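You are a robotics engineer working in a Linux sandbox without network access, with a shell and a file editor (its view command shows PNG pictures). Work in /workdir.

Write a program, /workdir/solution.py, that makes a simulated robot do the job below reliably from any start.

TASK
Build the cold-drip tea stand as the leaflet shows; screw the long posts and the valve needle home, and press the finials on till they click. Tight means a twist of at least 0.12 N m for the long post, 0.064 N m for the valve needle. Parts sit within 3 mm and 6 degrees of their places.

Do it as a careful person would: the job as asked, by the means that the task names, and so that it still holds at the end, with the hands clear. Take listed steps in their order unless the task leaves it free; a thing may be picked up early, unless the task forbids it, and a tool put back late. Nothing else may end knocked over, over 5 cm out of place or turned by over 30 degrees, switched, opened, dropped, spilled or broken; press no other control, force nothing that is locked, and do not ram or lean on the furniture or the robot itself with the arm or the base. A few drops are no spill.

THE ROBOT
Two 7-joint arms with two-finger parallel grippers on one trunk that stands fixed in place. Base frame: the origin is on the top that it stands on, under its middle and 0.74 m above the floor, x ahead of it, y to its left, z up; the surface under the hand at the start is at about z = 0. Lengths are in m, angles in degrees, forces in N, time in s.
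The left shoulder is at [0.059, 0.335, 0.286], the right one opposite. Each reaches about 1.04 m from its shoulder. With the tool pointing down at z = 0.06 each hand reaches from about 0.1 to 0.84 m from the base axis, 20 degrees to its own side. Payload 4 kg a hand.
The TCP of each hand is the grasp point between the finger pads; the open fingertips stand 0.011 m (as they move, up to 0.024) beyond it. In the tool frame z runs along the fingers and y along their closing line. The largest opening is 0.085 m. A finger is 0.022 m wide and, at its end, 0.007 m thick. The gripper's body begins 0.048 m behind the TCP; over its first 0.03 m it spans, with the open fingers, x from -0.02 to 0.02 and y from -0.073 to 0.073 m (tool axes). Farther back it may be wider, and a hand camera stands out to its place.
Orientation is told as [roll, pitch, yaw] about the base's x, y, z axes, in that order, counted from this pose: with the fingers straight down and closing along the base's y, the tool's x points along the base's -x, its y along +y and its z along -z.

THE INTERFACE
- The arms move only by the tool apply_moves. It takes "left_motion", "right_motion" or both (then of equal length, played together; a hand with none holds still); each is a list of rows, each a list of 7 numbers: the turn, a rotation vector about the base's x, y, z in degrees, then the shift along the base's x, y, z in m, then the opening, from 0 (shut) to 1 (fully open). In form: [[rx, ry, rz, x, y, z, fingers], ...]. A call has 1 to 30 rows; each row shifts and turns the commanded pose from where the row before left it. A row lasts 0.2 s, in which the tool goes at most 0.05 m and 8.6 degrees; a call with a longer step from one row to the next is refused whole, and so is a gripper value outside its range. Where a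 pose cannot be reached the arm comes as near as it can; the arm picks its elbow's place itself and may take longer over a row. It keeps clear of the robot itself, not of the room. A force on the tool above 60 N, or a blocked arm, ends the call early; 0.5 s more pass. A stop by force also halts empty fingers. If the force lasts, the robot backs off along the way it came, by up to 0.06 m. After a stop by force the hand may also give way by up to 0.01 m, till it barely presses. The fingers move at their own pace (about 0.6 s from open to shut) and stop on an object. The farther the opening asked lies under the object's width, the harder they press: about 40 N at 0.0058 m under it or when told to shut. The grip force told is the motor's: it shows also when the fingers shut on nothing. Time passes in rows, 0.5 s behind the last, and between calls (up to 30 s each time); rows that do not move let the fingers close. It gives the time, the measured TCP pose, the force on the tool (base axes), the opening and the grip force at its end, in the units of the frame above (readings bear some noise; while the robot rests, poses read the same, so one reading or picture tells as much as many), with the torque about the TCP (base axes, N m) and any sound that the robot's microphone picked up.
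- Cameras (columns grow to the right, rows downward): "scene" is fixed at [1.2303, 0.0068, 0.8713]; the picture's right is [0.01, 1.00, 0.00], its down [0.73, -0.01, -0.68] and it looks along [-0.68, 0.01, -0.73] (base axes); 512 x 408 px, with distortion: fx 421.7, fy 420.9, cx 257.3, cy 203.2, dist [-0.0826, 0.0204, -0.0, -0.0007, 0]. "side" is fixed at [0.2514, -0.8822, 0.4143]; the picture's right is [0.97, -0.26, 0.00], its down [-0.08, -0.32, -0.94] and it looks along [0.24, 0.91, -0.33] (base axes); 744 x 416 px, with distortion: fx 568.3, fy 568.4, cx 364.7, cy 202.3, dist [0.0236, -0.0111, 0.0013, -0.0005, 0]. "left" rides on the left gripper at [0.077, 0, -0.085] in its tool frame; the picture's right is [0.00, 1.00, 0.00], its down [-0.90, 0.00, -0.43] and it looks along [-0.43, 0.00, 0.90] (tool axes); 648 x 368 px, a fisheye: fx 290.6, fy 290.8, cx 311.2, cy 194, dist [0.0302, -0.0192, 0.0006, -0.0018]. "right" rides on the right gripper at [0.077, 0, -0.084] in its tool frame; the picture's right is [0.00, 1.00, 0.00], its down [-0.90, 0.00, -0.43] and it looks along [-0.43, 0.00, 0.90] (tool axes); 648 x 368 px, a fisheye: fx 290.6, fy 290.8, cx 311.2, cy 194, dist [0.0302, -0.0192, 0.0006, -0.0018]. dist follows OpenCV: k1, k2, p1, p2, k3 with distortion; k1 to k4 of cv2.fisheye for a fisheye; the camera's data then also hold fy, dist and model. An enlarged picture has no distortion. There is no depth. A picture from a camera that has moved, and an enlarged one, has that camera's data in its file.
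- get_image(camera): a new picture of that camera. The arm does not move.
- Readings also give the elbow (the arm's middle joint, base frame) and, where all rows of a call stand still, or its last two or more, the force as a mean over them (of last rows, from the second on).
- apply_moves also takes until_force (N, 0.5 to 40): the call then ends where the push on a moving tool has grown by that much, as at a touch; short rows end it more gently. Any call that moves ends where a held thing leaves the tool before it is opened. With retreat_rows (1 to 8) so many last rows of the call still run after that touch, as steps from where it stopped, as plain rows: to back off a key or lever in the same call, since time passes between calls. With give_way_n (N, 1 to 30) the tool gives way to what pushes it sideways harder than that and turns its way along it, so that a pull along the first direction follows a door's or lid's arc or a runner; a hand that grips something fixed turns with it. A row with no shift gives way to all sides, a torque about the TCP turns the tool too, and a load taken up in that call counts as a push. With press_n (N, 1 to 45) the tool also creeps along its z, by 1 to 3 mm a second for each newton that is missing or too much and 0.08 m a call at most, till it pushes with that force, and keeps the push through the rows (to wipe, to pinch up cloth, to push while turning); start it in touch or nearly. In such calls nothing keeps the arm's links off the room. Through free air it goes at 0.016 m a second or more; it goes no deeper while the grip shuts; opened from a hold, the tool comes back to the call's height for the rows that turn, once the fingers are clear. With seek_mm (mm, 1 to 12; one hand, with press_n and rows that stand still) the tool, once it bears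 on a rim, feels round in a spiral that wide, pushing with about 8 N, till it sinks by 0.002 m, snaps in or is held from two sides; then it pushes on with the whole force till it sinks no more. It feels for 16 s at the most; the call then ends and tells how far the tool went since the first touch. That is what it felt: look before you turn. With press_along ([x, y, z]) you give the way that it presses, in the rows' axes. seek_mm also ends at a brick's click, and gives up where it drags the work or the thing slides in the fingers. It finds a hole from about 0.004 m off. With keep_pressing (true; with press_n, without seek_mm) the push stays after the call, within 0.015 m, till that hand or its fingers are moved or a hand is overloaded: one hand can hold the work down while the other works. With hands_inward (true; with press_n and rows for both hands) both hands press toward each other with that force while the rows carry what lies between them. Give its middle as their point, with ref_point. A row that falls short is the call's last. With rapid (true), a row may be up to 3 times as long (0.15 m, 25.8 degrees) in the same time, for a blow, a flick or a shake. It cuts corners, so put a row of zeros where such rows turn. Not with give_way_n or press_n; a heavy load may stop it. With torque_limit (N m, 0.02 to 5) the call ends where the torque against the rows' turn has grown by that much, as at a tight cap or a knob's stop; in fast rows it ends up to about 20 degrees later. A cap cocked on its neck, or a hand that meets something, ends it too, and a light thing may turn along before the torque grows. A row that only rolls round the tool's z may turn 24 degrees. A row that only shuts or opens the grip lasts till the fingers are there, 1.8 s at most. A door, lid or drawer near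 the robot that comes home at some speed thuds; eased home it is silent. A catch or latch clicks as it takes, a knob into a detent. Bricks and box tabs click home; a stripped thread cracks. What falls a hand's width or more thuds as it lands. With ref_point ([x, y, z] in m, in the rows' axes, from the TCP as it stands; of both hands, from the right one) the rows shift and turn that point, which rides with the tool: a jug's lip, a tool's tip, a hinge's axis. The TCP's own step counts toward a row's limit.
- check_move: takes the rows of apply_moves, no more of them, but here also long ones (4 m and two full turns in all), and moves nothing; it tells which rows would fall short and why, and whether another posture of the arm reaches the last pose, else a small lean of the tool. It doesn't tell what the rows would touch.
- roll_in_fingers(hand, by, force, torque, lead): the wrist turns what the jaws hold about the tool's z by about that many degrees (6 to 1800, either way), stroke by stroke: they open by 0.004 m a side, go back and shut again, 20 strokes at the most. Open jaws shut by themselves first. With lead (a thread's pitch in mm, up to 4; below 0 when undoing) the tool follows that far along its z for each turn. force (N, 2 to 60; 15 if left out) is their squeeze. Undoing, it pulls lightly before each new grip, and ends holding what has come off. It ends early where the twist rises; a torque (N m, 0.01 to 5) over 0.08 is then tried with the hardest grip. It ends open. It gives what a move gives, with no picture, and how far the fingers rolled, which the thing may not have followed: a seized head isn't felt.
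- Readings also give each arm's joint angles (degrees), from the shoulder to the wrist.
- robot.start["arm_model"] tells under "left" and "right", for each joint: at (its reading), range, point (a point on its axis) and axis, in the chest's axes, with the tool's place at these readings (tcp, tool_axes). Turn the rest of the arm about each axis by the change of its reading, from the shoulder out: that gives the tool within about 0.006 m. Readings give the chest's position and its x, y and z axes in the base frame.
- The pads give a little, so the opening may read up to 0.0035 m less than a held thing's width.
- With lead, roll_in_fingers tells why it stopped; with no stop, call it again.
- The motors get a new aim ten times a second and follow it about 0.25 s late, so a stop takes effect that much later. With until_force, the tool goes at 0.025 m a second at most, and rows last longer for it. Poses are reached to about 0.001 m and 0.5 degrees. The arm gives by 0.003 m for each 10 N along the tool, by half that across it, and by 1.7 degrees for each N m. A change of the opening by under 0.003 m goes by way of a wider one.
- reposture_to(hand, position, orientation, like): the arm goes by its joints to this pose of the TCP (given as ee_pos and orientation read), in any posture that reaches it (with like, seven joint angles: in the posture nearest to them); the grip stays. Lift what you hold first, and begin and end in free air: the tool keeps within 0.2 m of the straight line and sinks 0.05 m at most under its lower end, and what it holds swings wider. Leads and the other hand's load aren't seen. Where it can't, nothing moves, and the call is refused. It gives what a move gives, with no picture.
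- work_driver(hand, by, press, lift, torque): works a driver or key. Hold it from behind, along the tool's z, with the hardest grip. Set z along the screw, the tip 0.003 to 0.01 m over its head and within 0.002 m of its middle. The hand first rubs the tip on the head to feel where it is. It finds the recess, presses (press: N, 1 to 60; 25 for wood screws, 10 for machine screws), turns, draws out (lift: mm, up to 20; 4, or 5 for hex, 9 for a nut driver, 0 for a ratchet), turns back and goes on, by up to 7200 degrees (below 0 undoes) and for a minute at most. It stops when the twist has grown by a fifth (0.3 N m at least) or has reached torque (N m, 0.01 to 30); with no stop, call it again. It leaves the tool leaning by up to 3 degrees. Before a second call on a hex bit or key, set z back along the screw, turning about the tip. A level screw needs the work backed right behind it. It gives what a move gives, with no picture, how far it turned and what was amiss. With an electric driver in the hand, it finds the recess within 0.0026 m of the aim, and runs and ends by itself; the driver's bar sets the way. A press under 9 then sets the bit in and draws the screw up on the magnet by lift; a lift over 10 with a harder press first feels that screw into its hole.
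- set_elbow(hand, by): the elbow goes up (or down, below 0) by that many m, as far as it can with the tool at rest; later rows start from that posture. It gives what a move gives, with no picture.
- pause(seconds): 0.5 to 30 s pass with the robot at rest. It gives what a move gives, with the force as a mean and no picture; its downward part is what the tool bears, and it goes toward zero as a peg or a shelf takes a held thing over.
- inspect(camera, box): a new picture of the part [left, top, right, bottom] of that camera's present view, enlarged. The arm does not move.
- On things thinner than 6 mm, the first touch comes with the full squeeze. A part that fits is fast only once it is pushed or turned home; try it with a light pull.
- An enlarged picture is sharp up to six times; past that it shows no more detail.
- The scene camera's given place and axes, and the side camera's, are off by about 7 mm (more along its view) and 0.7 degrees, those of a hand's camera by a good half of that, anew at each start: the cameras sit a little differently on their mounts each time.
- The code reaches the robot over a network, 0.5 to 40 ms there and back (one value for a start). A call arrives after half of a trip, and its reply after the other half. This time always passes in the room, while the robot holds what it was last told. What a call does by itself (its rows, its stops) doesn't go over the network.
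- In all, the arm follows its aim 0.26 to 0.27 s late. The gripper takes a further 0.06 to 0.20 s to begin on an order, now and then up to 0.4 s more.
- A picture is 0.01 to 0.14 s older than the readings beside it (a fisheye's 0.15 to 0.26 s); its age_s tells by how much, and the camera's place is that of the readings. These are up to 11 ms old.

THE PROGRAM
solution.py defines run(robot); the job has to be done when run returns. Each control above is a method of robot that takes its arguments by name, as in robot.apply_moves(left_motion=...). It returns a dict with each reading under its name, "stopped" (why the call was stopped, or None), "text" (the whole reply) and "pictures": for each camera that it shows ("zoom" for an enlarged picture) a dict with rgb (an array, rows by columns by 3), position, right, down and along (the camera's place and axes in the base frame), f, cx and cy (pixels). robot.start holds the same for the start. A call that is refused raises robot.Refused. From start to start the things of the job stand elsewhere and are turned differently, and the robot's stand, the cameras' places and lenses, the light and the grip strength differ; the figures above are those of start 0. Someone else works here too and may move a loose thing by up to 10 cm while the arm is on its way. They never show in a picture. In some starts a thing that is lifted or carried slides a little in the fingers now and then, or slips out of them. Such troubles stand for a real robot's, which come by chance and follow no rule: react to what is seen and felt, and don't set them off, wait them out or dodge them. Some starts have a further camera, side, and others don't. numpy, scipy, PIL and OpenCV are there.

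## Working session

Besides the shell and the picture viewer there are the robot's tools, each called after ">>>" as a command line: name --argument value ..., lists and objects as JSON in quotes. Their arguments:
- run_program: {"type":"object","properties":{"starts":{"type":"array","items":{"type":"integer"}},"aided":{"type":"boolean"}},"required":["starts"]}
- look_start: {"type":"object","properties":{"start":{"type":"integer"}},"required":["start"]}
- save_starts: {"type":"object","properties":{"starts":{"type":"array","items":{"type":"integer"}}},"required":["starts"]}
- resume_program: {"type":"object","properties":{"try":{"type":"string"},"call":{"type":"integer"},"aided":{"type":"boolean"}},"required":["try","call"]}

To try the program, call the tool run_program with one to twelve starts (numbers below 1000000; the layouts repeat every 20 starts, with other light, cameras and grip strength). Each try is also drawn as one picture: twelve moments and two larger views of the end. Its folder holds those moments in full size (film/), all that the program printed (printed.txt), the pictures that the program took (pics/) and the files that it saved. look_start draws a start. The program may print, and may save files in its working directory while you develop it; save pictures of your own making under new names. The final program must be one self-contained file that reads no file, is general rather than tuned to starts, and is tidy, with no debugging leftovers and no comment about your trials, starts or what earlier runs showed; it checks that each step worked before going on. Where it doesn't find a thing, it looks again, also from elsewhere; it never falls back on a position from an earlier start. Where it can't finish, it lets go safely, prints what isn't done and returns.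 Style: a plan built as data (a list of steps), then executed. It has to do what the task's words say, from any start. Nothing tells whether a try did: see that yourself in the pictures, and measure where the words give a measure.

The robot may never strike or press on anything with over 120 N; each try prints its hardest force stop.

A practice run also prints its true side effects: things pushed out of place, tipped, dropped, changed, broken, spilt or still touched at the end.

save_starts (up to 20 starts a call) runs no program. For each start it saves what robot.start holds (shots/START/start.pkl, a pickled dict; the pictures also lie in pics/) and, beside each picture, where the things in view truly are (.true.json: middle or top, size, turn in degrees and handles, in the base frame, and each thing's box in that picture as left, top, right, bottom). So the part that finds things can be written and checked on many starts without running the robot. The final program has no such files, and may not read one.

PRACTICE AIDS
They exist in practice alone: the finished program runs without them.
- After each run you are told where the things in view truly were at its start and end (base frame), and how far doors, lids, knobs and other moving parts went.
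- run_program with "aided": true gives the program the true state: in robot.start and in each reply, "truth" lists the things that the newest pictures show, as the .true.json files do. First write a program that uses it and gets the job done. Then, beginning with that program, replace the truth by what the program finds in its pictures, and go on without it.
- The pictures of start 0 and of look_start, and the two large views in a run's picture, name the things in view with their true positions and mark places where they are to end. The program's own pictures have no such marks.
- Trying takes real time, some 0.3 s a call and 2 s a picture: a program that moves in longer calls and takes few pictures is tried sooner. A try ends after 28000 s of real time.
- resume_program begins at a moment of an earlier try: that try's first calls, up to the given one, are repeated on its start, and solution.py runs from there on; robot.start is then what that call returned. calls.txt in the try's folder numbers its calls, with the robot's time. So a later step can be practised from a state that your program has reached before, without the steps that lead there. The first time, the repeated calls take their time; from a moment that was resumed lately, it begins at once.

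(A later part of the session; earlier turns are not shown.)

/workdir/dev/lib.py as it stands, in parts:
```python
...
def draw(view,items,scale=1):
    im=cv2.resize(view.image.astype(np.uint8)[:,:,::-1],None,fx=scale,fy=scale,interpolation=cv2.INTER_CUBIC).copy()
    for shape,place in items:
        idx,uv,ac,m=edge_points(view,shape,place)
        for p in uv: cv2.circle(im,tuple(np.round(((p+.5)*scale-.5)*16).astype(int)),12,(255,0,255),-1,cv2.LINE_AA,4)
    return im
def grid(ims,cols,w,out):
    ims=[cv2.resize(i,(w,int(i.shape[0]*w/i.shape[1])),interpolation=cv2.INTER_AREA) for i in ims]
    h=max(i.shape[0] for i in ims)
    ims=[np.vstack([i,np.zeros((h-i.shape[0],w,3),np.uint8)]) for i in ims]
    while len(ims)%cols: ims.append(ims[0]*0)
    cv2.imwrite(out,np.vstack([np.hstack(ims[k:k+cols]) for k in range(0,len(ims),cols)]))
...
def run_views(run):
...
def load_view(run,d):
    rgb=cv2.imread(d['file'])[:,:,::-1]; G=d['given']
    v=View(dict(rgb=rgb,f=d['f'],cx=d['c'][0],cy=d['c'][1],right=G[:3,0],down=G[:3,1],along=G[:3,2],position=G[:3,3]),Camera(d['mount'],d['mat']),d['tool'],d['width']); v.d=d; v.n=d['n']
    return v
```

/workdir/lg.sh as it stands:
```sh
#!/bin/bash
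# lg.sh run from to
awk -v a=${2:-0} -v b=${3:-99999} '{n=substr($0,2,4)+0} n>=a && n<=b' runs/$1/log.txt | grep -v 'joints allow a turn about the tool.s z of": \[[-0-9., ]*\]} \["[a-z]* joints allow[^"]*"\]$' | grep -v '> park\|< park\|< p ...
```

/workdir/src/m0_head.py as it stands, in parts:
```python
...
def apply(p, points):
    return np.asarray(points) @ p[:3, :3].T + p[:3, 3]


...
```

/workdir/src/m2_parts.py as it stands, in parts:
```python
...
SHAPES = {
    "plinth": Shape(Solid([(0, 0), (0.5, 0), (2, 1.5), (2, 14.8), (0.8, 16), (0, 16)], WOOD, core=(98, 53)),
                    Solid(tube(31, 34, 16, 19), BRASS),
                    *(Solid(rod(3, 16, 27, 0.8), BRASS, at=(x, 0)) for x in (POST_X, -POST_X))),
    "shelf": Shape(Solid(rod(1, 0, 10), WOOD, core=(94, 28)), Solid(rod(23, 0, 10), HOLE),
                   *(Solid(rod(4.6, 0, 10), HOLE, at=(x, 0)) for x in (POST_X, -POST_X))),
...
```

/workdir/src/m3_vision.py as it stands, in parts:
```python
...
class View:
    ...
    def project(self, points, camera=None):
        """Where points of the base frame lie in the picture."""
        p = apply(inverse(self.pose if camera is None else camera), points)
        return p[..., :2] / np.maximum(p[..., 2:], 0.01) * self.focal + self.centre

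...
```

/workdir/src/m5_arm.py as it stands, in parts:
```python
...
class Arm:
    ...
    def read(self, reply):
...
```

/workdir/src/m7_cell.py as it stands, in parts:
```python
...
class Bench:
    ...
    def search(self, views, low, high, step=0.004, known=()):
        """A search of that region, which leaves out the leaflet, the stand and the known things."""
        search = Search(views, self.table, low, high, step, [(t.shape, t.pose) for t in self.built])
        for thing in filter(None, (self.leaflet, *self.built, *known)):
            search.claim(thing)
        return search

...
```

```bash
cd /workdir; W=200 ./lg.sh 017_start111 135 160 | head -70; echo ....; W=200 ./lg.sh 017_start111 205 232 | head -70
```

```text
[ 136 278.1] apply L n30 d[109. 203.3 75.7] -> [310. 73.8 244. ] [ -0.5 -0.3 -179.5] w21.9 g33 F[ 0.3 -0.2 -0.3] Tz0.03 
[ 137 282.1] apply L n17 d[ 140.1 -106.5 -95. ] -> [451.7 -33.1 149.1] [ -0.4 0.3 -60.4] w21.9 g32 F[ 0.7 0.4 -0.6] Tz0.03 
[ 138 282.1] look left [431. 1. 102.] r110 dist144 f334
[ 138 282.1] fit measure_load q0.47 d [-1. -0.7 -0.1] rot [-0.1 0.2 0. ]
[ 138 282.1] fit <genexpr> q0.43 d [-0.8 -0.4 0. ] rot [-0. 0.5 -0. ]
[ 138 282.1] fit <genexpr> q0.39 d [-0.2 0.2 0. ] rot [0.1 0.2 0. ]
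[ 138 282.1] fit <genexpr> q0.60 d [-0.5 0.9 -0.4] rot [0.9 0.1 0. ]
[ 138 282.1] fit <genexpr> q0.45 d [-0.9 0.4 0.1] rot [0.5 0.8 0.1]
[ 138 282.1] fit <genexpr> q0.49 d [-0. -0.2 0.1] rot [-0.1 -0. -0. ]
[ 138 282.1] held (-0.6,-1.1,93.0 z=(0.005,-0.000,-1.000) h179.5)
[ 138 282.1] truth long post [ 0.4 -1.1 -26.1] yaw 41.0 tilt 2 z [0.029, 0.15]
[ 138 282.1] < hover left list24 0.025 = [(430.8,0.7,30.0 h-59.5),view138]
[ 138 282.1] fit measure_stand q0.93 d [0.3 0.7 0.1] rot [ 0. -0. 0.]
[ 138 282.1] < measure_seat job(st0 m1 t0) view138 (450.2,-34.1,56.1 z=(0.006,0.003,1.000) h-59.9) = (431.2,1.4,30.0 h45.6)
[ 139 284.6] apply L n9 d[-18.9 35.9 0.1] {'until_force': 4.0} -> [431.8 2.8 149.4] [ -0.4 0.6 -60.5] w21.9 g33 F[-0.3 -1. -0.3] Tz0.04 
[ 140 285.7] apply L n3 d[ 0.3 -0.8 -14.4] {'until_force': 4.0} -> [431.8 2.4 145.6] [ 0.1 0.5 -60.5] w21.9 g33 F[ 0.3 -0.3 1.2] Tz0.00 STOP  3 (left hand)
[ 141 287.3] apply L n5 d[0. 0. 0.] {'press_n': 8} -> [432.6 2.4 145.6] [ -0.1 0.5 -60.5] w21.9 g33 F[-1.3 1.1 9. ] Tz0.01 
[ 142 304.0] apply L n5 d[0. 0. 0.] {'press_n': 10, 'seek_mm': 4} -> [435.9 1.3 142.7] [ 0.3 0.3 -61. ] w21.9 g33 F[0.3 1.3 7.4] Tz0.01 
[ 142 304.0] extra {'the left tool went since the first touch': [0.0036, -0.0011, -0.0029]} ['the left tool went since the first touch: [0.0036, -0.0011, -0.0029]']
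[ 143 305.2] apply L n3 d[ 0. 0. 11.3] -> [434.4 0.7 150.6] [ -0.1 0.3 -61. ] w21.9 g33 F[ 0.4 -0.7 -1.6] Tz0.01 
[ 143 305.2] < insert TROUBLE it does not go in
[ 143 305.2] SAY long post: it does not go in
[ 143 305.2] > insert job(st1 m1 t0)
[ 145 306.2] apply L n2 d[ 16.2 -33.9 -0. ] -> [450.8 -34.9 150.6] [ -0.1 0.3 -60. ] w21.9 g33 F[-1.2 -0.3 -1.2] Tz0.02 
[ 146 306.2] look left [431. 1. 103.] r110 dist146 f337
[ 146 306.2] fit measure_load q0.34 d [-0.4 -0.4 0.2] rot [ 0. 0.1 -0. ]
[ 146 306.2] fit <genexpr> q0.34 d [ 0. -0. -0.2] rot [-0.1 -0.1 -0. ]
[ 146 306.2] fit <genexpr> q0.44 d [ 0.4 -0.1 0.3] rot [-0. 0. 0.]
[ 146 306.2] fit <genexpr> q0.49 d [-0.3 -0. 0.1] rot [-0. 0.3 -0. ]
[ 146 306.2] fit <genexpr> q0.32 d [ 0. 0.4 -0.3] rot [0.3 0.1 0. ]
[ 146 306.2] fit <genexpr> q0.50 d [0. 0. 0.] rot [ 0.1 0.1 -0. ]
[ 146 306.2] held (-0.7,-1.6,92.9 z=(0.004,0.001,-1.000) h179.5)
[ 146 306.2] truth long post [ 2.5 -5. -22.7] yaw 42.0 tilt 9 z [0.033, 0.156]
[ 146 306.2] < hover left list24 0.025 = [(431.2,1.4,30.0 h-59.4),view146]
[ 146 306.2] fit measure_stand q0.94 d [ 0.2 -0.4 -0.1] rot [-0. 0. 0.1]
[ 146 306.2] < measure_seat job(st1 m2 t0) view146 (449.4,-36.0,57.7 z=(0.003,0.000,1.000) h-59.5) = (431.4,0.9,30.0 h45.7)
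[ 147 308.6] apply L n8 d[-19.5 34.6 -0.2] {'until_force': 4.0} -> [432.1 1.2 150.3] [ -0.1 0.3 -60. ] w21.9 g33 F[ 0.1 0.4 -1.8] Tz0.02 
[ 148 309.9] apply L n4 d[ 0.5 0.8 -15.4] {'until_force': 4.0} -> [432.4 1.6 142.8] [ -0.1 0.3 -60. ] w21.9 g33 F[ 0.4 -0.4 1.5] Tz0.05 STOP  4 (left hand)
[ 149 311.4] apply L n5 d[0. 0. 0.] {'press_n': 8} -> [432.2 1.2 142.7] [ 0. 0.3 -60. ] w21.9 g33 F[-0.4 1.5 8. ] Tz-0.01 
[ 150 328.2] apply L n5 d[0. 0. 0.] {'press_n': 10, 'seek_mm': 4} -> [432.9 0.8 139.1] [ -0.5 0.1 -60.1] w21.9 g34 F[-1.2 -1.3 8. ] Tz0.03 
[ 150 328.2] extra {'the left tool went since the first touch': [0.0005, -0.0004, -0.0036]} ['the left tool went since the first touch: [0.0005, -0.0004, -0.0036]']
[ 151 329.4] apply L n3 d[ 0. 0. 14.8] -> [432.3 2.3 150. ] [ 0.1 0.2 -60.6] w21.9 g33 F[-0.7 0.5 -1.4] Tz-0.01 
[ 151 329.4] < insert TROUBLE it does not go in
[ 151 329.4] SAY long post: it does not go in
[ 151 329.4] > put_back left
[ 151 329.4] > set_down left list192
[ 153 337.9] apply L n30 d[-37. -14.9 -3.8] -> [397. -12.3 147.6] [ 0.6 0.2 63.1] w21.9 g33 F[ 0.2 -0.2 0.4] Tz-0.04 
[ 154 340.6] apply L n11 d[-12.3 -5. -1.3] -> [385.4 -18.1 146.2] [ 0.6 0.2 -15.9] w21.9 g34 F[ 0. 0.4 -0.1] Tz-0.03 
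[ 155 340.6] look left [345. -10. 90.] r110 dist153 f357
[ 155 340.6] fit measure_load q0.43 d [0.5 0.2 0. ] rot [-0.1 -0.7 -0. ]
[ 155 340.6] fit <genexpr> q0.42 d [ 1. -0.1 0.4] rot [-0. -0.8 -0. ]
[ 155 340.6] fit <genexpr> q0.38 d [-0.1 0.4 -0.1] rot [0.1 0.1 0. ]
[ 155 340.6] fit <genexpr> q0.71 d [-1.4 0.8 -0.5] rot [-0. 1. -0.]
[ 155 340.6] fit <genexpr> q0.33 d [-0.2 0.2 -0. ] rot [0. 0.2 0. ]
[ 155 340.6] fit <genexpr> q0.54 d [-0.3 0.1 -0.1] rot [0.1 0.5 0. ]
[ 155 340.6] held (-15.1,-1.3,103.4 z=(0.195,0.006,-0.981) h179.4)
[ 155 340.6] truth long post [ 2.6 -0.6 -7.6] yaw 86.0 tilt 9 z [0.033, 0.155]
[ 157 343.9] apply L n12 d[-16.1 48.5 11.5] -> [369.4 30.8 158.2] [ 0.8 11.4 59.1] w21.9 g33 F[-0.7 0.9 -0.4] Tz-0.01 
[ 158 343.9] look left [345. -10. 90.] r110 dist174 f413
[ 158 343.9] fit measure_load q0.65 d [-0.6 0.5 0.2] rot [ 0.3 0. -0. ]
[ 158 343.9] held (-15.1,-0.5,103.3 z=(0.200,0.003,-0.980) h179.5)
[ 158 343.9] truth long post [ 0.8 0.9 -8. ] yaw 162.0 tilt 3 z [0.045, 0.166]
[ 158 343.9] < hover left list192 0.040 = [(345.0,-10.0,10.0 h60.0),view158] cpu1.3
[ 159 346.1] apply L n8 d[-19.7 -34.3 -0.2] {'until_force': 4.0} -> [347.4 -4.3 157.5] [ 0.4 11.6 58.9] w21.9 g32 F[ 2.2 -0.1 -0.4] Tz0.03 
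[ 160 348.1] apply L n7 d[ 0. 0. -32.] {'until_force': 4.0} -> [348. -3.8 125.5] [ 0.5 11.6 59. ] w21.9 g32 F[-0.7 -0.1 0.6] Tz-0.01 
....
[ 205 464.6] apply L n2 d[0. 0. 6.] -> [431.1 1.6 123. ] [ 0.2 -0.3 53.9] w33.7 g0 F[0.7 0.3 0.2] Tz0.01 
[ 206 468.7] apply L n11 d[ 1.5 -2. 0.5] {'rapid': True} -> [432.7 -0.8 122.6] [ 0.1 0.2 -95.2] w33.7 g0 F[-0.7 -0.3 0.4] Tz0.00 
[ 207 469.7] apply L n2 d[ 0.7 -3.3 1. ] -> [430.6 -3.2 124. ] [ -0.2 0.5 -95.5] w22.1 g33 F[-3.3 3.1 0.2] Tz0.02 
[ 208 473.6] apply L n30 d[0. 0. 0.] {'press_n': np.float64(10.0), 'torque_limit': 0.17} -> [428.5 -0.6 123.6] [ -0.5 0. -173.2] w21.9 g33 F[-2.6 2.4 0.1] Tz-0.13 STOP  15 (left hand): the torque grew
[ 208 473.6] < twist 208 8 10.000 0.170 = [77.700,True]
[ 209 475.4] apply L n2 d[0. 0. 0.] -> [428.4 -0.5 123.5] [ -0.5 0. -173.2] w34.6 g0 F[-0.3 -1. -0.6] Tz0.04 
[ 210 477.7] apply L n6 d[ 3.5 3.1 -2. ] {'rapid': True} -> [432.7 1.7 121.7] [ -0.1 0.3 -75. ] w34.6 g0 F[ 1.4 -0.4 0.5] Tz0.03 
[ 211 478.7] apply L n2 d[ 0.7 -0.8 0.1] -> [432.1 0.3 121.8] [ -0.4 0.4 -74.8] w21.9 g33 F[-3.9 -1.8 0.5] Tz-0.06 
[ 212 480.9] apply L n30 d[0. 0. 0.] {'press_n': np.float64(10.0), 'torque_limit': 0.17} -> [432.3 -0.8 121.8] [ -0.4 0.3 -81.8] w21.7 g33 F[-0.7 0.8 0.7] Tz-0.11 STOP  7 (left hand): the torque grew 
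[ 212 480.9] < twist 208 3 10.000 0.170 = [7.000,True]
[ 212 480.9] < screw_home = None
[ 212 480.9] > check_fit job(st4 m0 t1539)
[ 213 482.3] apply L n2 d[0. 0. 0.] -> [432.3 -0.8 121.7] [ -0.4 0.3 -81.3] w33.4 g0 F[-0.9 0.2 -0.6] Tz0.00 
[ 214 485.0] apply L n11 d[ 0. 0. 98.2] -> [432.2 -0.6 219.1] [ -0.4 0.2 -81.3] w33.4 g0 F[ 0.6 -0.1 0.9] Tz0.00 
[ 216 486.0] apply L n2 d[ 4.7 -37.4 5. ] -> [436.6 -39.2 222.2] [ -0.2 0.1 -81.5] w33.4 g0 F[-0.2 0.7 -0.2] Tz0.01 
[ 217 486.0] look left [431. 1. 150.] r110 dist169 f398
[ 217 486.0] fit measure_stand q0.90 d [-0.2 -1.1 -0. ] rot [-0. 0. -0.3]
[ 217 486.0] < measure_seat job(st4 m0 t1539) view217 (431.3,1.4,30.0 h60.6) = (430.9,0.6,26.0 h45.4)
[ 217 486.0] fit check_fit q0.94 d [-0.3 -0.4 0.1] rot [-0.1 0.1 -0. ]
[ 217 486.0] < check_fit = None
[ 217 486.0] truth long post [ 1.4 -0.3 -0. ] yaw 174.0 tilt 0 z [0.026, 0.146]
[ 217 486.0] < carry_out = True cpu6.0
[ 217 486.0] > carry_out coaster@0,16
[ 217 486.0] > fetch job(st0 m0 t0)
[ 217 486.0] < choose_grasp [coaster(598.8,8.5,10.0 h-0.1)s0.85] list7 list24 0.020 = [left,coaster(598.8,8.5,10.0 h-0.1)s0.85,Grasp(t0 o76 held(-0.5,0.0,23.8 z=(0.000,0.000,-1.000) h180.0))] cpu2.6
[ 217 486.0] > pick left coaster(598.8,8.5,10.0 h-0.1)s0.85 Grasp(t0 o76 held(-0.5,0.0,23.8 z=(0.000,0.000,-1.000) h180.0))
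[ 219 491.2] apply L n9 d[ 161.9 47.2 -126.2] -> [599.2 8.6 97.9] [ -0.1 -0.1 -105.8] w76.0 g0 F[-0.6 -0.4 0.3] Tz0.01 
[ 220 491.2] look left [599. 8. 16.] r50 dist191 f1179
[ 220 491.2] fit confirm q1.00 d [-0.1 0.1 0.1] rot [-0. 0. -0.]
[ 220 491.2] < confirm left coaster(598.8,8.5,10.0 h-0.1)s0.85 = True
[ 220 491.2] truth cork coaster [ 1.3 0.4 -0.1] yaw -142.0 tilt 0 z [0.01, 0.022]
[ 221 494.6] apply L n14 d[ -2.4 -0.5 -64. ] {'until_force': 4.0} -> [596.2 8.1 34.5] [ -0.2 0. -106.2] w76.0 g0 F[ 0.9 -0.1 0.8] Tz0.02 
[ 222 496.2] apply L n2 d[-0.6 0. 0.6] -> [595.6 7.6 35.5] [ -0.2 0. -106.2] w57.2 g32 F[ 0.3 -0.4 0.2] Tz0.00 
[ 223 498.4] apply L n8 d[ 0. 0. 65.] -> [594.7 8.4 99.7] [ -0.2 0. -106.2] w57.2 g33 F[-0.2 0.6 -1.2] Tz-0.02 
[ 223 498.4] > insert job(st0 m0 t0)
[ 225 500.8] apply L n12 d[-112.7 45.6 -28.1] -> [484.1 52.3 178.5] [ 0.2 -0.1 -104.7] w0.0 g27 F[0. 0.5 0.3] Tz-0.01 STOP  9 (left hand): the held thing left the tool; the commanded pose is now the m
[ 225 500.8] extra {'heard': 'thud'} ['heard: thud']
[ 225 500.8] < hover TROUBLE it slipped out of the fingers
[ 225 500.8] < insert TROUBLE it slipped out of the fingers
[ 225 500.8] SAY coaster: it slipped out of the fingers
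[ 225 500.8] > fetch job(st0 m1 t0)
[ 225 500.8] > take_stock 
[ 227 505.4] apply L n18 d[-261.1 57.8 176.2] -> [223. 108.4 355.1] [ -11.6 -10. -179. ] w0.0 g26 F[-0.5 -0.2 0.1] Tz-0.01 
[ 228 505.4] look left [200. 180. 0.] r1000 dist454 f324
[ 230 507.4] apply L n7 d[197. 69.9 5.3] -> [420.4 180.2 360.9] [ -0.1 -0.1 179.9] w0.0 g26 F[-0.4 0. -1. ] Tz-0.04 
[ 231 507.4] look left [460. 180. 0.] r1000 dist454 f324
```

```bash
cd /workdir; W=220 ./lg.sh 017_start119 672 726 | head -110
```

```text
[ 672 1224.2] apply R n8 d[ 0. 0. 61.4] -> [423.9 2.7 307.4] [ 0.5 -10.6 -48.7] w34.4 g0 F[ 0.4 -0.2 -0.2] Tz0.02 
[ 674 1225.3] apply R n3 d[ 28.5 -32. 5. ] -> [452.6 -29. 311.8] [ 0.1 0.2 -48.5] w34.4 g0 F[-0.4 0.2 0.2] Tz0.00 
[ 675 1225.3] look right [427. 0. 236.] r110 dist171 f407
[ 675 1225.3] fit measure_stand q0.86 d [ 0.2 0.1 -0.1] rot [-0. -0. -0.1]
[ 675 1225.3] fit measure_seat q0.00 d [0. 0. 0.] rot [-0. 0. -0.]
[ 675 1225.3] < measure_seat job(st4 m0 t0) view675 (427.1,0.4,216.0 h-48.8) = (426.9,-0.1,216.0 h41.2)
[ 675 1225.3] fit check_fit q0.74 d [ 0.2 -0. -0. ] rot [ 0. -0.6 -0. ]
[ 675 1225.3] < check_fit = None
[ 675 1225.3] truth brass finial [0.8 0.1 0. ] yaw 60.0 tilt 0 z [0.216, 0.236]
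[ 675 1225.3] < carry_out = True cpu40.6
[ 675 1225.3] > carry_out tank@0,197
[ 675 1225.3] > fetch job(st0 m0 t0)
[ 675 1225.3] < choose_grasp [tank(637.6,14.1,10.0 h-0.2)s0.52] list7 list24 0.042 = [left,tank(637.6,14.1,10.0 h-0.2)s0.52,Grasp(t0 o74 held(0.0,0.0,65.7 z=(0.000,0.000,-1.000) h180.0))]
[ 675 1225.3] > pick left tank(637.6,14.1,10.0 h-0.2)s0.52 Grasp(t0 o74 held(0.0,0.0,65.7 z=(0.000,0.000,-1.000) h180.0))
[ 677 1231.0] apply R n20 d[ 18.3 -424.8 80.8] -> [ 471.8 -455.7 394. ] [ -0.4 0.3 162.7] w34.4 g0 F[ 0.3 -0.2 1. ] Tz0.00 
[ 678 1232.8] repos R n1 d[0 0 0] -> [ 472. -454.7 391.8] [ 0.1 0. 162.8] w34.4 g0 F[ 0.5 -0.8 0. ] Tz0.02 
[ 680 1236.8] apply L n17 d[ 165.8 -440.5 -251.1] -> [636.9 14.3 139.7] [ 0.1 0. -165.4] w74.7 g0 F[0.6 0.8 0. ] Tz-0.01 
[ 681 1236.8] look left [638. 14. 47.] r67 dist199 f902
[ 681 1236.8] fit confirm q0.88 d [-0.2 0.3 0. ] rot [0. 0. 0.]
[ 681 1236.8] < confirm left tank(637.6,14.1,10.0 h-0.2)s0.52 = True
[ 681 1236.8] truth water tank [1.6 0.6 0.5] yaw 71.0 tilt 0 z [0.01, 0.085]
[ 682 1240.2] apply L n14 d[ 0.5 0.1 -63.9] {'until_force': 4.0} -> [636.9 14.1 76. ] [ 0.1 0. -165.4] w74.7 g0 F[0.2 0.7 0.4] Tz0.00 
[ 683 1241.6] apply L n2 d[-0.5 -0.3 0.2] -> [636.9 13.4 77.4] [ 0. 0. -165.3] w54.8 g33 F[-0.6 0.2 3. ] Tz0.02 
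[ 684 1243.8] apply L n8 d[ 0. 0. 65.] -> [636.9 12.8 141.8] [ 0.1 0. -165.4] w54.8 g33 F[ 0.8 0.2 -1.3] Tz0.02 
[ 684 1243.8] > insert job(st0 m0 t0)
[ 686 1247.5] apply L n11 d[-193. 27.7 175.4] -> [443.9 41.3 317.7] [ 0. 0. -168.6] w54.8 g33 F[-0.2 -0.4 -0.8] Tz-0.02 
[ 687 1247.5] look left [484. 50. 266.] r110 dist148 f347
[ 687 1247.5] fit measure_load q0.77 d [ 0.5 -0.4 1.6] rot [-0.2 0.1 0. ]
[ 687 1247.5] held (1.1,0.5,65.8 z=(0.002,-0.003,-1.000) h-179.7)
[ 687 1247.5] truth water tank [ 0.9 0.8 -1.4] yaw 68.0 tilt 0 z [0.25, 0.326]
[ 687 1247.5] < hover left list24 0.042 = [(483.8,49.9,207.0 h-168.8),view687]
[ 687 1247.5] fit measure_stand q0.82 d [-1. -1.3 0.1] rot [-0. -0. 0.]
[ 687 1247.5] fit measure_seat q0.87 d [-0.1 -0.1 0. ] rot [ 0. -0. 0.]
[ 687 1247.5] < measure_seat job(st0 m1 t0) view687 (445.1,41.1,251.9 z=(0.002,0.003,1.000) h-168.9) = (482.7,47.8,207.0 h41.2)
[ 688 1249.8] apply L n8 d[37.5 6.1 -1.6] {'until_force': 4.0} -> [481.2 48. 316. ] [ 0. -0.1 -168.5] w54.8 g33 F[-0.3 -0.7 -1.2] Tz0.03 
[ 689 1251.7] apply L n6 d[ 0.2 -0.1 -29.2] {'until_force': 4.0} -> [481.3 47.4 286.2] [ -0.1 0.4 -168.6] w54.8 g32 F[-0.4 0.3 0.1] Tz0.00 
[ 690 1253.9] apply L n9 d[ 0.1 0.2 -17.7] {'until_force': 4.0} -> [481.5 47.4 274.7] [ -0.1 0.4 -168.6] w54.8 g33 F[-0.1 0.2 0.2] Tz0.00 STOP  9 (left hand)
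[ 690 1253.9] < insert = None
[ 690 1253.9] > check_fit job(st2 m0 t0)
[ 691 1255.1] apply L n2 d[0. 0. 0.] -> [481.5 47.4 274.6] [ -0.1 0.4 -168.6] w67.0 g0 F[0.5 0.4 0.4] Tz-0.03 
[ 692 1257.4] apply L n9 d[ 0. 0. 77.3] -> [481. 47.3 352.7] [ -0.1 0.4 -168.6] w67.0 g0 F[-0.3 0.4 0.1] Tz0.02 
[ 694 1258.3] apply L n2 d[-38. -6.8 5. ] -> [443.6 40.8 357.1] [ -0.1 -0.1 -169. ] w67.0 g0 F[-0.6 -0.1 -0.2] Tz0.02 
[ 695 1258.3] look left [483. 49. 282.] r110 dist171 f406
[ 695 1258.3] fit measure_stand q0.70 d [0.5 0.6 0. ] rot [0. 0. 0.]
[ 695 1258.3] fit measure_stand q0.64 d [ 0.5 -0.8 -0. ] rot [0. 0. 0.]
[ 695 1258.3] fit measure_seat q0.68 d [0.1 0. 0. ] rot [ 0. 0. -0.]
[ 695 1258.3] < measure_seat job(st2 m0 t0) view695 (482.7,48.5,207.0 h-168.9) = (483.4,48.5,207.0 h41.2)
[ 695 1258.3] fit check_fit q0.79 d [-1. -1.3 0.3] rot [ 0.1 0.5 -0. ]
[ 695 1258.3] < check_fit = None
[ 695 1258.3] truth water tank [1.6 0.7 0.5] yaw 68.0 tilt 0 z [0.207, 0.282]
[ 695 1258.3] < carry_out = True cpu2.1
[ 695 1258.3] > carry_out needle@0,210
[ 695 1258.3] > fetch job(st0 m0 t0)
[ 695 1258.3] < choose_grasp [needle(771.1,225.5,10.1 z=(-0.025,-0.025,0.999) h-0.0)s0.56] [0] list24 0.080 = None
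[ 695 1258.3] < choose_grasp [needle(771.1,225.5,10.1 z=(-0.025,-0.025,0.999) h-0.0)s0.56] list15 list24 0.080 = [left,needle(771.1,225.5,10.1 z=(-0.025,-0.025,0.999) h-0.0)s0.56,Grasp(t10 o36 held(-15.7,0.0,94.4 z=(0.17
[ 695 1258.3] > pick left needle(771.1,225.5,10.1 z=(-0.025,-0.025,0.999) h-0.0)s0.56 Grasp(t10 o36 held(-15.7,0.0,94.4 z=(0.174,0.000,-0.985) h180.0))
[ 697 1264.0] apply L n18 d[ 324.3 182.5 -186.3] -> [767.9 222.6 170. ] [ -1.5 11.2 179.4] w36.0 g0 F[-0.3 -0.5 -0.2] Tz0.02 
[ 698 1264.0] look left [770. 224. 55.] r66 dist227 f1066
[ 698 1264.0] fit confirm q0.78 d [-0.5 -0. -0. ] rot [-0. 0.8 0. ]
[ 698 1264.0] < confirm left needle(771.1,225.5,10.1 z=(-0.025,-0.025,0.999) h-0.0)s0.56 = True
[ 699 1267.7] apply L n15 d[ 0.7 6.5 -64.3] {'until_force': 4.0} -> [767.5 229.5 106.2] [ -1.5 11.2 179.4] w36.0 g0 F[ 0.9 -0.3 0.1] Tz0.01 
[ 700 1268.6] apply L n2 d[-1.1 0.4 0.5] -> [766.1 228.5 106.8] [ -1.2 11.2 179.3] w17.6 g33 F[ 0.8 -2.5 0.2] Tz0.01 
[ 701 1270.7] apply L n8 d[ 0. 0. 65.] -> [766.4 230.6 172.5] [ -1.7 11.3 179.3] w17.6 g32 F[-0.4 -0.5 0.5] Tz0.00 
[ 701 1270.7] > insert job(st0 m0 t0)
[ 703 1275.2] apply L n19 d[-327.7 -177.3 225.6] -> [438.2 53.2 398.3] [ 0. 10.7 175.9] w17.6 g33 F[-0.2 -0.2 0.1] Tz-0.01 
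[ 704 1275.2] look left [483. 49. 306.] r110 dist197 f473
[ 704 1275.2] fit measure_load q0.28 d [-0.8 0. 0. ] rot [0.1 0.5 0. ]
[ 704 1275.2] fit <genexpr> q0.58 d [-1. -0.4 0.2] rot [-0.1 0.5 0. ]
[ 704 1275.2] fit <genexpr> q0.41 d [-0.4 -0.1 0.5] rot [-0.1 0. -0. ]
[ 704 1275.2] fit <genexpr> q0.65 d [-0.2 -0.1 0.2] rot [-0. 0.1 -0. ]
[ 704 1275.2] fit <genexpr> q0.37 d [-0.4 -0.1 -0.1] rot [-0.2 0.3 -0.1]
[ 704 1275.2] fit <genexpr> q0.85 d [-0. 0. -0.] rot [0. 0.2 0. ]
[ 704 1275.2] held (-42.1,-0.4,76.8 z=(0.584,0.004,-0.811) h179.8)
[ 706 1277.0] apply L n6 d[-4.7 13.3 -9.9] -> [434.3 66.4 387.6] [ 0.1 35.7 161.1] w17.6 g33 F[-0.6 -0.6 -0.2] Tz-0.03 
[ 707 1277.0] look left [483. 49. 306.] r110 dist206 f535
[ 707 1277.0] fit measure_load q0.26 d [-0. -0. 0.] rot [ 0. -0. 0.]
[ 707 1277.0] fit <genexpr> q0.26 d [-0. -0. 0.] rot [ 0. -0. 0.]
[ 707 1277.0] fit <genexpr> q0.65 d [-0.6 0.3 0.1] rot [0.2 0.2 0. ]
[ 707 1277.0] fit <genexpr> q0.94 d [ 0.7 -0.5 -0.1] rot [-0.3 -0.6 -0. ]
[ 707 1277.0] fit <genexpr> q0.53 d [-0.9 -1.1 -0.6] rot [-0.3 0.8 -0.3]
[ 707 1277.0] fit <genexpr> q0.52 d [ 0.5 -0.2 -0.2] rot [-0.3 -0.7 0. ]
[ 707 1277.0] held (-53.8,-0.1,66.4 z=(0.732,0.003,-0.681) h179.8)
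[ 707 1277.0] < hover left list24 0.077 = [(483.2,49.2,223.0 h161.2),view707]
[ 707 1277.0] fit measure_stand q0.76 d [-0.8 0.3 0. ] rot [-0. -0. -0.1]
[ 707 1277.0] fit measure_seat q0.78 d [ 0.5 -0.1 0. ] rot [-0. 0. 0.]
[ 707 1277.0] < measure_seat job(st0 m1 t0) view707 (429.6,68.0,302.3 z=(0.186,-0.066,0.980) h161.2) = (482.1,47.5,223.0 h41.1)
[ 708 1279.5] apply L n8 d[ 35.7 -14. -2.3] {'until_force': 4.0} -> [470.4 52. 385.2] [ -0.1 47.4 161. ] w17.6 g33 F[ 0.7 -0.2 -1.4] Tz0.01 
[ 709 1282.6] apply L n13 d[ 0.5 -0.5 -62.6] {'until_force': 4.0} -> [470.3 52.6 322.7] [ 0.5 47.1 161.4] w16.9 g33 F[ 0.7 -0.3 0.3] Tz0.00 
[ 710 1285.2] apply L n10 d[ 0.3 -0.5 -19.1] {'until_force': 4.0} -> [470.7 51.8 309.7] [ 0.7 47.4 161.6] w16.9 g33 F[-0.6 -0.3 1.1] Tz0.02 STOP  10 (left hand)
[ 710 1285.2] < insert = None
[ 710 1285.2] > check_fit job(st2 m0 t0)
[ 711 1286.5] apply L n2 d[0. 0. 0.] -> [470.8 51.6 309.6] [ 0.2 47. 161.2] w29.4 g0 F[0.6 0. 0.6] Tz0.00 
[ 711 1286.5] extra {'heard': 'thud'} ['heard: thud']
[ 712 1288.8] apply L n9 d[ 0. 0. 73.3] -> [470.3 51.9 383.9] [ 0.2 47.1 161.2] w29.4 g0 F[-0.8 -0.1 0.5] Tz0.04 
[ 712 1288.8] extra {'heard': 'thud, thud'} ['heard: thud, thud']
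[ 714 1290.9] apply L n7 d[-26.3 10.3 5. ] -> [444. 61.8 388.6] [ -0.1 -0.7 161.4] w29.4 g0 F[-0.1 -0.7 0.3] Tz-0.01 
[ 715 1290.9] look left [482. 49. 313.] r110 dist171 f405
[ 715 1290.9] fit measure_stand q0.77 d [0.1 0.4 0. ] rot [-0. -0. 0.2]
[ 715 1290.9] fit measure_seat q0.71 d [-0.4 0.8 -0. ] rot [-0. 0. -0.]
[ 715 1290.9] < measure_seat job(st2 m0 t0) view715 (482.4,49.5,223.0 h161.2) = (481.4,48.7,223.0 h41.3)
[ 715 1290.9] fit check_fit q0.40 d [ 0. -0.1 -0. ] rot [0.4 0.1 0. ]
[ 715 1290.9] < check_fit = None
[ 715 1290.9] > grip_from_above job(st2 m0 t0)
[ 715 1290.9] < choose_grasp [needle(481.4,48.6,223.0 h161.2)s1.00] [0] list24 0.077 = [left,needle(481.4,48.6,223.0 h161.2)s1.00,Grasp(t0 o36 held(0.0,0.0,93.9 z=(0.000,0.000,-1.000) h180.0))]
[ 717 1292.4] apply L n2 d[ 37. -13.5 -6.1] -> [481. 49.1 381.2] [ -0.1 -0.6 165.3] w36.3 g0 F[ 0.5 0.3 -0.1] Tz-0.03 
[ 718 1292.4] look left [481. 49. 268.] r66 dist219 f1006
[ 718 1292.4] fit confirm q0.35 d [-0.2 -0.3 0. ] rot [ 0. -0. -0.]
[ 718 1292.4] < confirm left needle(481.4,48.6,223.0 h161.2)s1.00 = False
[ 718 1292.4] truth water tank [ 1.6 0.4 -23. ] yaw 69.0 tilt 0 z [0.207, 0.282]
[ 718 1292.4] < grip_from_above TROUBLE no hand gets hold of it from above
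```

```bash
cd /workdir; RAW=1 C=4 python3 dev/sv.py 017_start119 698 704 707 715; ls runs/017_start119 | head -40; cat runs/017_start119/printed.txt | tail -30; cat dev/sv.py
```

```text
calls.txt
ck01_174.pkl
ck02_223.pkl
ck03_272.pkl
ck04_320.pkl
ck05_339.pkl
ck06_356.pkl
ck07_375.pkl
ck08_464.pkl
ck09_481.pkl
ck10_498.pkl
ck11_571.pkl
ck12_591.pkl
ck13_608.pkl
ck14_675.pkl
ck15_695.pkl
film
film.png
log.txt
pics
printed.txt
solution.py
texts.txt
views.pkl
[295] coaster: there is no way to its place
[531] short post: the fingers did not close on it
[718] needle: no hand gets hold of it from above
[725] needle: no hand gets hold of it from above
[732] needle: no hand gets hold of it from above
[739] needle: no hand gets hold of it from above
[746] needle: no hand gets hold of it from above
[753] needle: no hand gets hold of it from above
n(Logged(robot))
         ~~~~^^^^^^^^^^^^^^^
  File "solution.py", line 2128, in run
    if not builder.carry_out(step):
           ~~~~~~~~~~~~~~~~~^^^^^^
  File "solution.py", line 2260, in carry_out
    ok = _carry_out(s, step)
  File "solution.py", line 2198, in g
    try: r = f(*a, **kw)
             ~^^^^^^^^^^
  File "solution.py", line 1872, in carry_out
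    print(f"{step.part}: {trouble}")
    ~~~~~^^^^^^^^^^^^^^^^^^^^^^^^^^^
  File "solution.py", line 2276, in <lambda>
    print = lambda *a, **kw: builtins.print(*a, **kw) if "file" in kw else say(*a)
                                                                           ~~~^^^^
  File "solution.py", line 2147, in say
    if STATE["said"] > int(CFG.get("TROUBLES", 99)): raise RuntimeError("enough trouble")
                                                     ^^^^^^^^^^^^^^^^^^^^^^^^^^^^^^^^^^^^
RuntimeError: enough trouble

clock 1311 calls 753 cpu 188 mem 212
# sv.py run n1 n2 ... : views with what the program believed
exec(open('/workdir/dev/lib.py').read())
run=sys.argv[1]; V=run_views(run); ims=[]
for n in sys.argv[2:]:
    v=load_view(run,V[int(n)]); d=v.d
    items=[(SHAPES[k],p) for k,p in d['things'] if k in GRIPS and not os.environ.get('RAW')]
    if d['load'] and not os.environ.get('RAW'): items.append((SHAPES[d['load']],d['tool']@d['held']))
    im=draw(v,items); cv2.putText(im,n,(5,20),0,.7,(0,255,255),2); ims.append(im)
c=int(os.environ.get('C',3)); grid(ims,c,min(648,1800//c),'/workdir/pics/sv.png')
```

View /workdir/pics/sv.png

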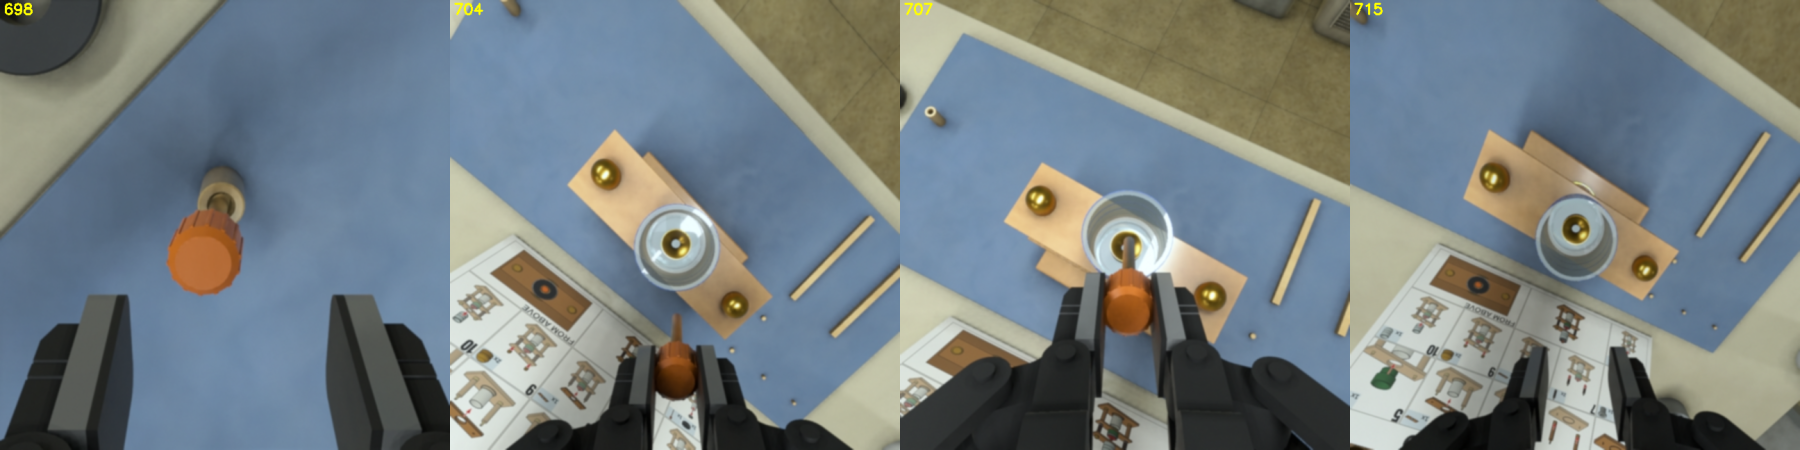

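```bash
cd /workdir; cat dev/lib.py; for r in runs/017_start*; do echo $r; awk '/> pick/{name=$0; sub(/.*> pick /,"",name); g=name; sub(/.*held/,"",g); split(name,a,"("); nm=a[1]} /  held \(/{h=$0; sub(/.*held /,"",h); n=substr($0,2,4); getline t; if (t ~ /truth/) {sub(/.*truth /,"",t)} else t=""; print n, nm, "G", g, "H", h, "T", t}' $r/log.txt | python3 -c "
import sys,re
import numpy as np
for l in sys.stdin:
    m=re.match(r' *(\d+) (.*) G \((.*?) z=\((.*?)\).* H \((.*?) z=\((.*?)\).* T (.*)',l)
    if not m: print('??',l[:100]); continue
    f=lambda s:np.array([float(x) for x in s.split(',')])
    g,gz,h,hz=map(f,m.groups()[2:6])
    t=re.search(r'\[(.*?)\]',m[7]); t=np.array([float(x) for x in t[1].split()]) if t else np.zeros(3)
    a=np.degrees(np.arccos(np.clip(gz@hz/np.linalg.norm(gz)/np.linalg.norm(hz),-1,1)))
    if np.linalg.norm(h-g)>4 or a>3 or np.linalg.norm(t)>3.5 or not m[7]: print(m[1],m[2],'d',(h-g).round(1),'ang',a.round(1),m[7][:70])
"; done
```

```text
import pickle,glob,json,sys,os
for f in sorted(glob.glob('/workdir/src/m*.py')): exec(compile(open(f).read(),f,'exec'))
np.set_printoptions(precision=4,suppress=True,linewidth=170)
def draw(view,items,scale=1):
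    im=cv2.resize(view.image.astype(np.uint8)[:,:,::-1],None,fx=scale,fy=scale,interpolation=cv2.INTER_CUBIC).copy()
    for shape,place in items:
        idx,uv,ac,m=edge_points(view,shape,place)
        for p in uv: cv2.circle(im,tuple(np.round(((p+.5)*scale-.5)*16).astype(int)),12,(255,0,255),-1,cv2.LINE_AA,4)
    return im
def grid(ims,cols,w,out):
    ims=[cv2.resize(i,(w,int(i.shape[0]*w/i.shape[1])),interpolation=cv2.INTER_AREA) for i in ims]
    h=max(i.shape[0] for i in ims)
    ims=[np.vstack([i,np.zeros((h-i.shape[0],w,3),np.uint8)]) for i in ims]
    while len(ims)%cols: ims.append(ims[0]*0)
    cv2.imwrite(out,np.vstack([np.hstack(ims[k:k+cols]) for k in range(0,len(ims),cols)]))
def survey(i):
    return pickle.load(open(sorted(glob.glob(f'/workdir/runs/01[12]_start{i}/survey.pkl'))[0],'rb'))
def ray(v,uv):
    d=np.r_[(np.array(uv)-v.centre)/v.focal,1]; return v.eye,unit(v.pose[:3,:3]@d)
def tri(obs):
    A=np.zeros((3,3));b=np.zeros(3)
    for v,uv in obs:
        o,d=ray(v,uv); M=np.eye(3)-np.outer(d,d); A+=M; b+=M@o
    return np.linalg.solve(A,b)
def onplane(v,uv,z):
    o,d=ray(v,uv); return o+d*(z-o[2])/d[2]
NAMES={'stand plinth':'plinth','cork coaster':'coaster','white beaker':'beaker','stand shelf':'shelf','short post':'short post','green dripper':'dripper','leaf strainer':'strainer','red spreader':'spreader','water tank':'tank','tank lid':'lid','long post':'long post','brass finial':'finial'}
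def truth(i):
    out={}
    for f in glob.glob(f'/workdir/shots/{i}/pics/*.true.json'):
        for t in json.load(open(f))['things']: out[(t['name'],tuple(t['centre']))]=dict(t,kind=NAMES[t['name']])
    return list(out.values())
def views_of(i,cams=None):
    cams=cams or {h:Camera() for h in HANDS}; out=[]
    for z in survey(i)['views'][:12]:
        T=z['tool'][z['hand']] if isinstance(z['tool'],dict) else z['tool']
        v=View(z,cams[z['hand']],T,0.085); v.hand=z['hand']; v.tag=z['tag']; out.append(v)
    for h in HANDS: cams[h].mat_colour=mat_colour([v for v in out if v.hand==h and v.tag=='survey'])
    return cams,out
def calibrated(i):
    M=pickle.load(open('/workdir/dev/mounts.pkl','rb'))[i]
    return views_of(i,{h:Camera(M[h]) for h in HANDS})
PAL={"mat":(90,60,30),"table":(60,90,90),"floor":(0,50,50),"white":(255,255,255),"black":(0,0,0),"steel":(140,140,140),"glass":(255,220,0),"wood":(120,190,240),"glossy wood":(220,200,255),"shaded wood":(40,100,180),"dark wood":(160,0,160),"brass":(0,255,255),"green":(0,200,0),"leaves":(120,255,160),"red":(0,0,255),"orange":(0,140,255)}
def classmap(v):
    return sum(v.colours[k][...,None]/255*np.array(c) for k,c in PAL.items()).clip(0,255).astype(np.uint8)
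def run_views(run):
    out={}; f=open(f'/workdir/runs/{run}/views.pkl','rb')
    while True:
        try: d=pickle.load(f)
        except EOFError: break
        out[d['n']]=d
    g=sorted(glob.glob(f'/workdir/runs/{run}/pics/*_zoom.png'),key=lambda f:int(os.path.basename(f).split('_')[0]))
    if len(g)!=len(out): print('pics',len(g),'views',len(out))
    for d,f in zip(list(out.values())[::-1],g[::-1]): d['file']=f
    return out
def load_view(run,d):
    rgb=cv2.imread(d['file'])[:,:,::-1]; G=d['given']
    v=View(dict(rgb=rgb,f=d['f'],cx=d['c'][0],cy=d['c'][1],right=G[:3,0],down=G[:3,1],along=G[:3,2],position=G[:3,3]),Camera(d['mount'],d['mat']),d['tool'],d['width']); v.d=d; v.n=d['n']
    return v
runs/017_start100
runs/017_start101
229 right coaster d [-3.   0.7 -1.7] ang 0.9 stand plinth [ -1.9  -3.1 -27.8] yaw 48.0 tilt 0 z [0.01, 0.037]
395 left short post d [-6.6 -0.3 16.3] ang 26.0 short post [ 1.8 -8.3 16.3] yaw -165.0 tilt 61 z [0.049, 0.111]
398 left short post d [-7.2 -0.4 16.6] ang 26.6 short post [ 0.7  0.  18.2] yaw -60.0 tilt 87 z [0.066, 0.093]
577 left needle d [-2.5  2.4  1.5] ang 1.8 
runs/017_start102
200 left coaster d [-1.7  0.   2.5] ang 1.1 stand plinth [  0.6  -2.4 -29.2] yaw 135.0 tilt 0 z [0.01, 0.037]
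361 left finial d [-0.6 -0.   0.7] ang 25.1 brass finial [-1.6  0.1  0.9] yaw 37.0 tilt 0 z [0.239, 0.259]
runs/017_start103
172 left long post d [-4.8  1.2 -0.7] ang 0.8 long post [-2.8  4.   0. ] yaw 33.0 tilt 5 z [0.058, 0.18]
175 left long post d [-4.7  1.1 -1.2] ang 0.5 long post [-3.   4.2 -0.4] yaw 33.0 tilt 4 z [0.057, 0.179]
runs/017_start106
272 left coaster d [-0.4  0.5  1.2] ang 1.7 stand plinth [ -1.9   1.1 -27.2] yaw -142.0 tilt 0 z [0.01, 0.037]
716 left needle d [-2.7  0.4  0.6] ang 1.0 
runs/017_start107
runs/017_start108
186 left coaster d [ 3.3 -1.   2.4] ang 0.5 stand plinth [ -2.    0.3 -27.8] yaw -98.0 tilt 0 z [0.01, 0.037]
408 left tank d [ 4.9  0.3 -3. ] ang 0.2 water tank [ 1.   1.  -1.4] yaw 78.0 tilt 0 z [0.248, 0.324]
425 left needle d [-2.7  1.5  0.8] ang 1.1 
runs/017_start111
86 left long post d [-3.9  0.3  4.4] ang 0.5 long post [ 0.4 -1.9  0. ] yaw 46.0 tilt 1 z [0.056, 0.177]
138 left long post d [-0.6 -1.1  1.8] ang 0.3 long post [  0.4  -1.1 -26.1] yaw 41.0 tilt 2 z [0.029, 0.15]
146 left long post d [-0.7 -1.6  1.7] ang 0.2 long post [  2.5  -5.  -22.7] yaw 42.0 tilt 9 z [0.033, 0.156]
155 left long post d [-15.1  -1.3  12.2] ang 11.2 long post [ 2.6 -0.6 -7.6] yaw 86.0 tilt 9 z [0.033, 0.155]
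158 left long post d [-15.1  -0.5  12.1] ang 11.5 long post [ 0.8  0.9 -8. ] yaw 162.0 tilt 3 z [0.045, 0.166]
runs/017_start115
328 left short post d [-2.9 -0.3  3.9] ang 0.3 short post [ 0.6 -0.5  0.6] yaw -55.0 tilt 0 z [0.163, 0.25]
489 right finial d [-9.2  0.   7.1] ang 12.0 brass finial [ 1.  -9.1  8.9] yaw 89.0 tilt 89 z [0.233, 0.265]
492 right finial d [-9.4 -0.   7. ] ang 12.0 brass finial [  1.4 -11.2   6.7] yaw 91.0 tilt 85 z [0.239, 0.271]
503 right finial d [-14.1  -0.1   5.2] ang 13.1 brass finial [ 2.4 -9.7  5.7] yaw 106.0 tilt 89 z [0.24, 0.271]
506 right finial d [-13.9  -0.1   5.4] ang 13.1 brass finial [ 6.  -2.   9.3] yaw 168.0 tilt 89 z [0.242, 0.272]
515 right finial d [-14.1  -0.1   5.2] ang 13.1 brass finial [4.4 5.  9.6] yaw -122.0 tilt 89 z [0.245, 0.275]
527 right finial d [-14.2  -0.1   5. ] ang 13.2 brass finial [4.5 5.6 9.2] yaw -124.0 tilt 90 z [0.243, 0.273]
539 right finial d [-14.4  -0.1   5. ] ang 13.4 brass finial [-1.1  6.5  9.5] yaw -79.0 tilt 90 z [0.243, 0.273]
runs/017_start119
312 left coaster d [0.  0.6 0.8] ang 0.5 stand plinth [  0.7   3.7 -29.6] yaw 41.0 tilt 0 z [0.01, 0.037]
549 right short post d [-1.4 -0.3  5.6] ang 0.3 short post [ 0.5 -1.3 -1.4] yaw -44.0 tilt 2 z [0.048, 0.136]
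704 left needle d [-26.4  -0.4 -17.6] ang 25.7 
707 left needle d [-38.1  -0.1 -28. ] ang 37.0 
```

```bash
cd /workdir; cat > dev/t20.py <<'E'
exec(open('/workdir/dev/lib.py').read())
ims=[]
for run,n in (('017_start119',704),('017_start101',577),('017_start106',716),('017_start108',425),('017_start111',138),('017_start101',395)):
    v=load_view(run,run_views(run)[n]); d=v.d
    place=d['tool']@d['held']; sh=SHAPES[d['load']]
    uv=v.project(apply(place,sh.middle)); x,y=np.clip(uv.astype(int),130,[648-130,v.image.shape[0]-130])
    im=draw(v,[(sh,place)],3)[(y-130)*3:(y+130)*3,(x-130)*3:(x+130)*3]
    cv2.putText(im,f'{run[-3:]} {n}',(5,20),0,.7,(0,255,255),2); ims.append(im)
grid(ims,3,600,'/workdir/pics/sv.png')
E
python3 dev/t20.py
```

```text
(no output)
```

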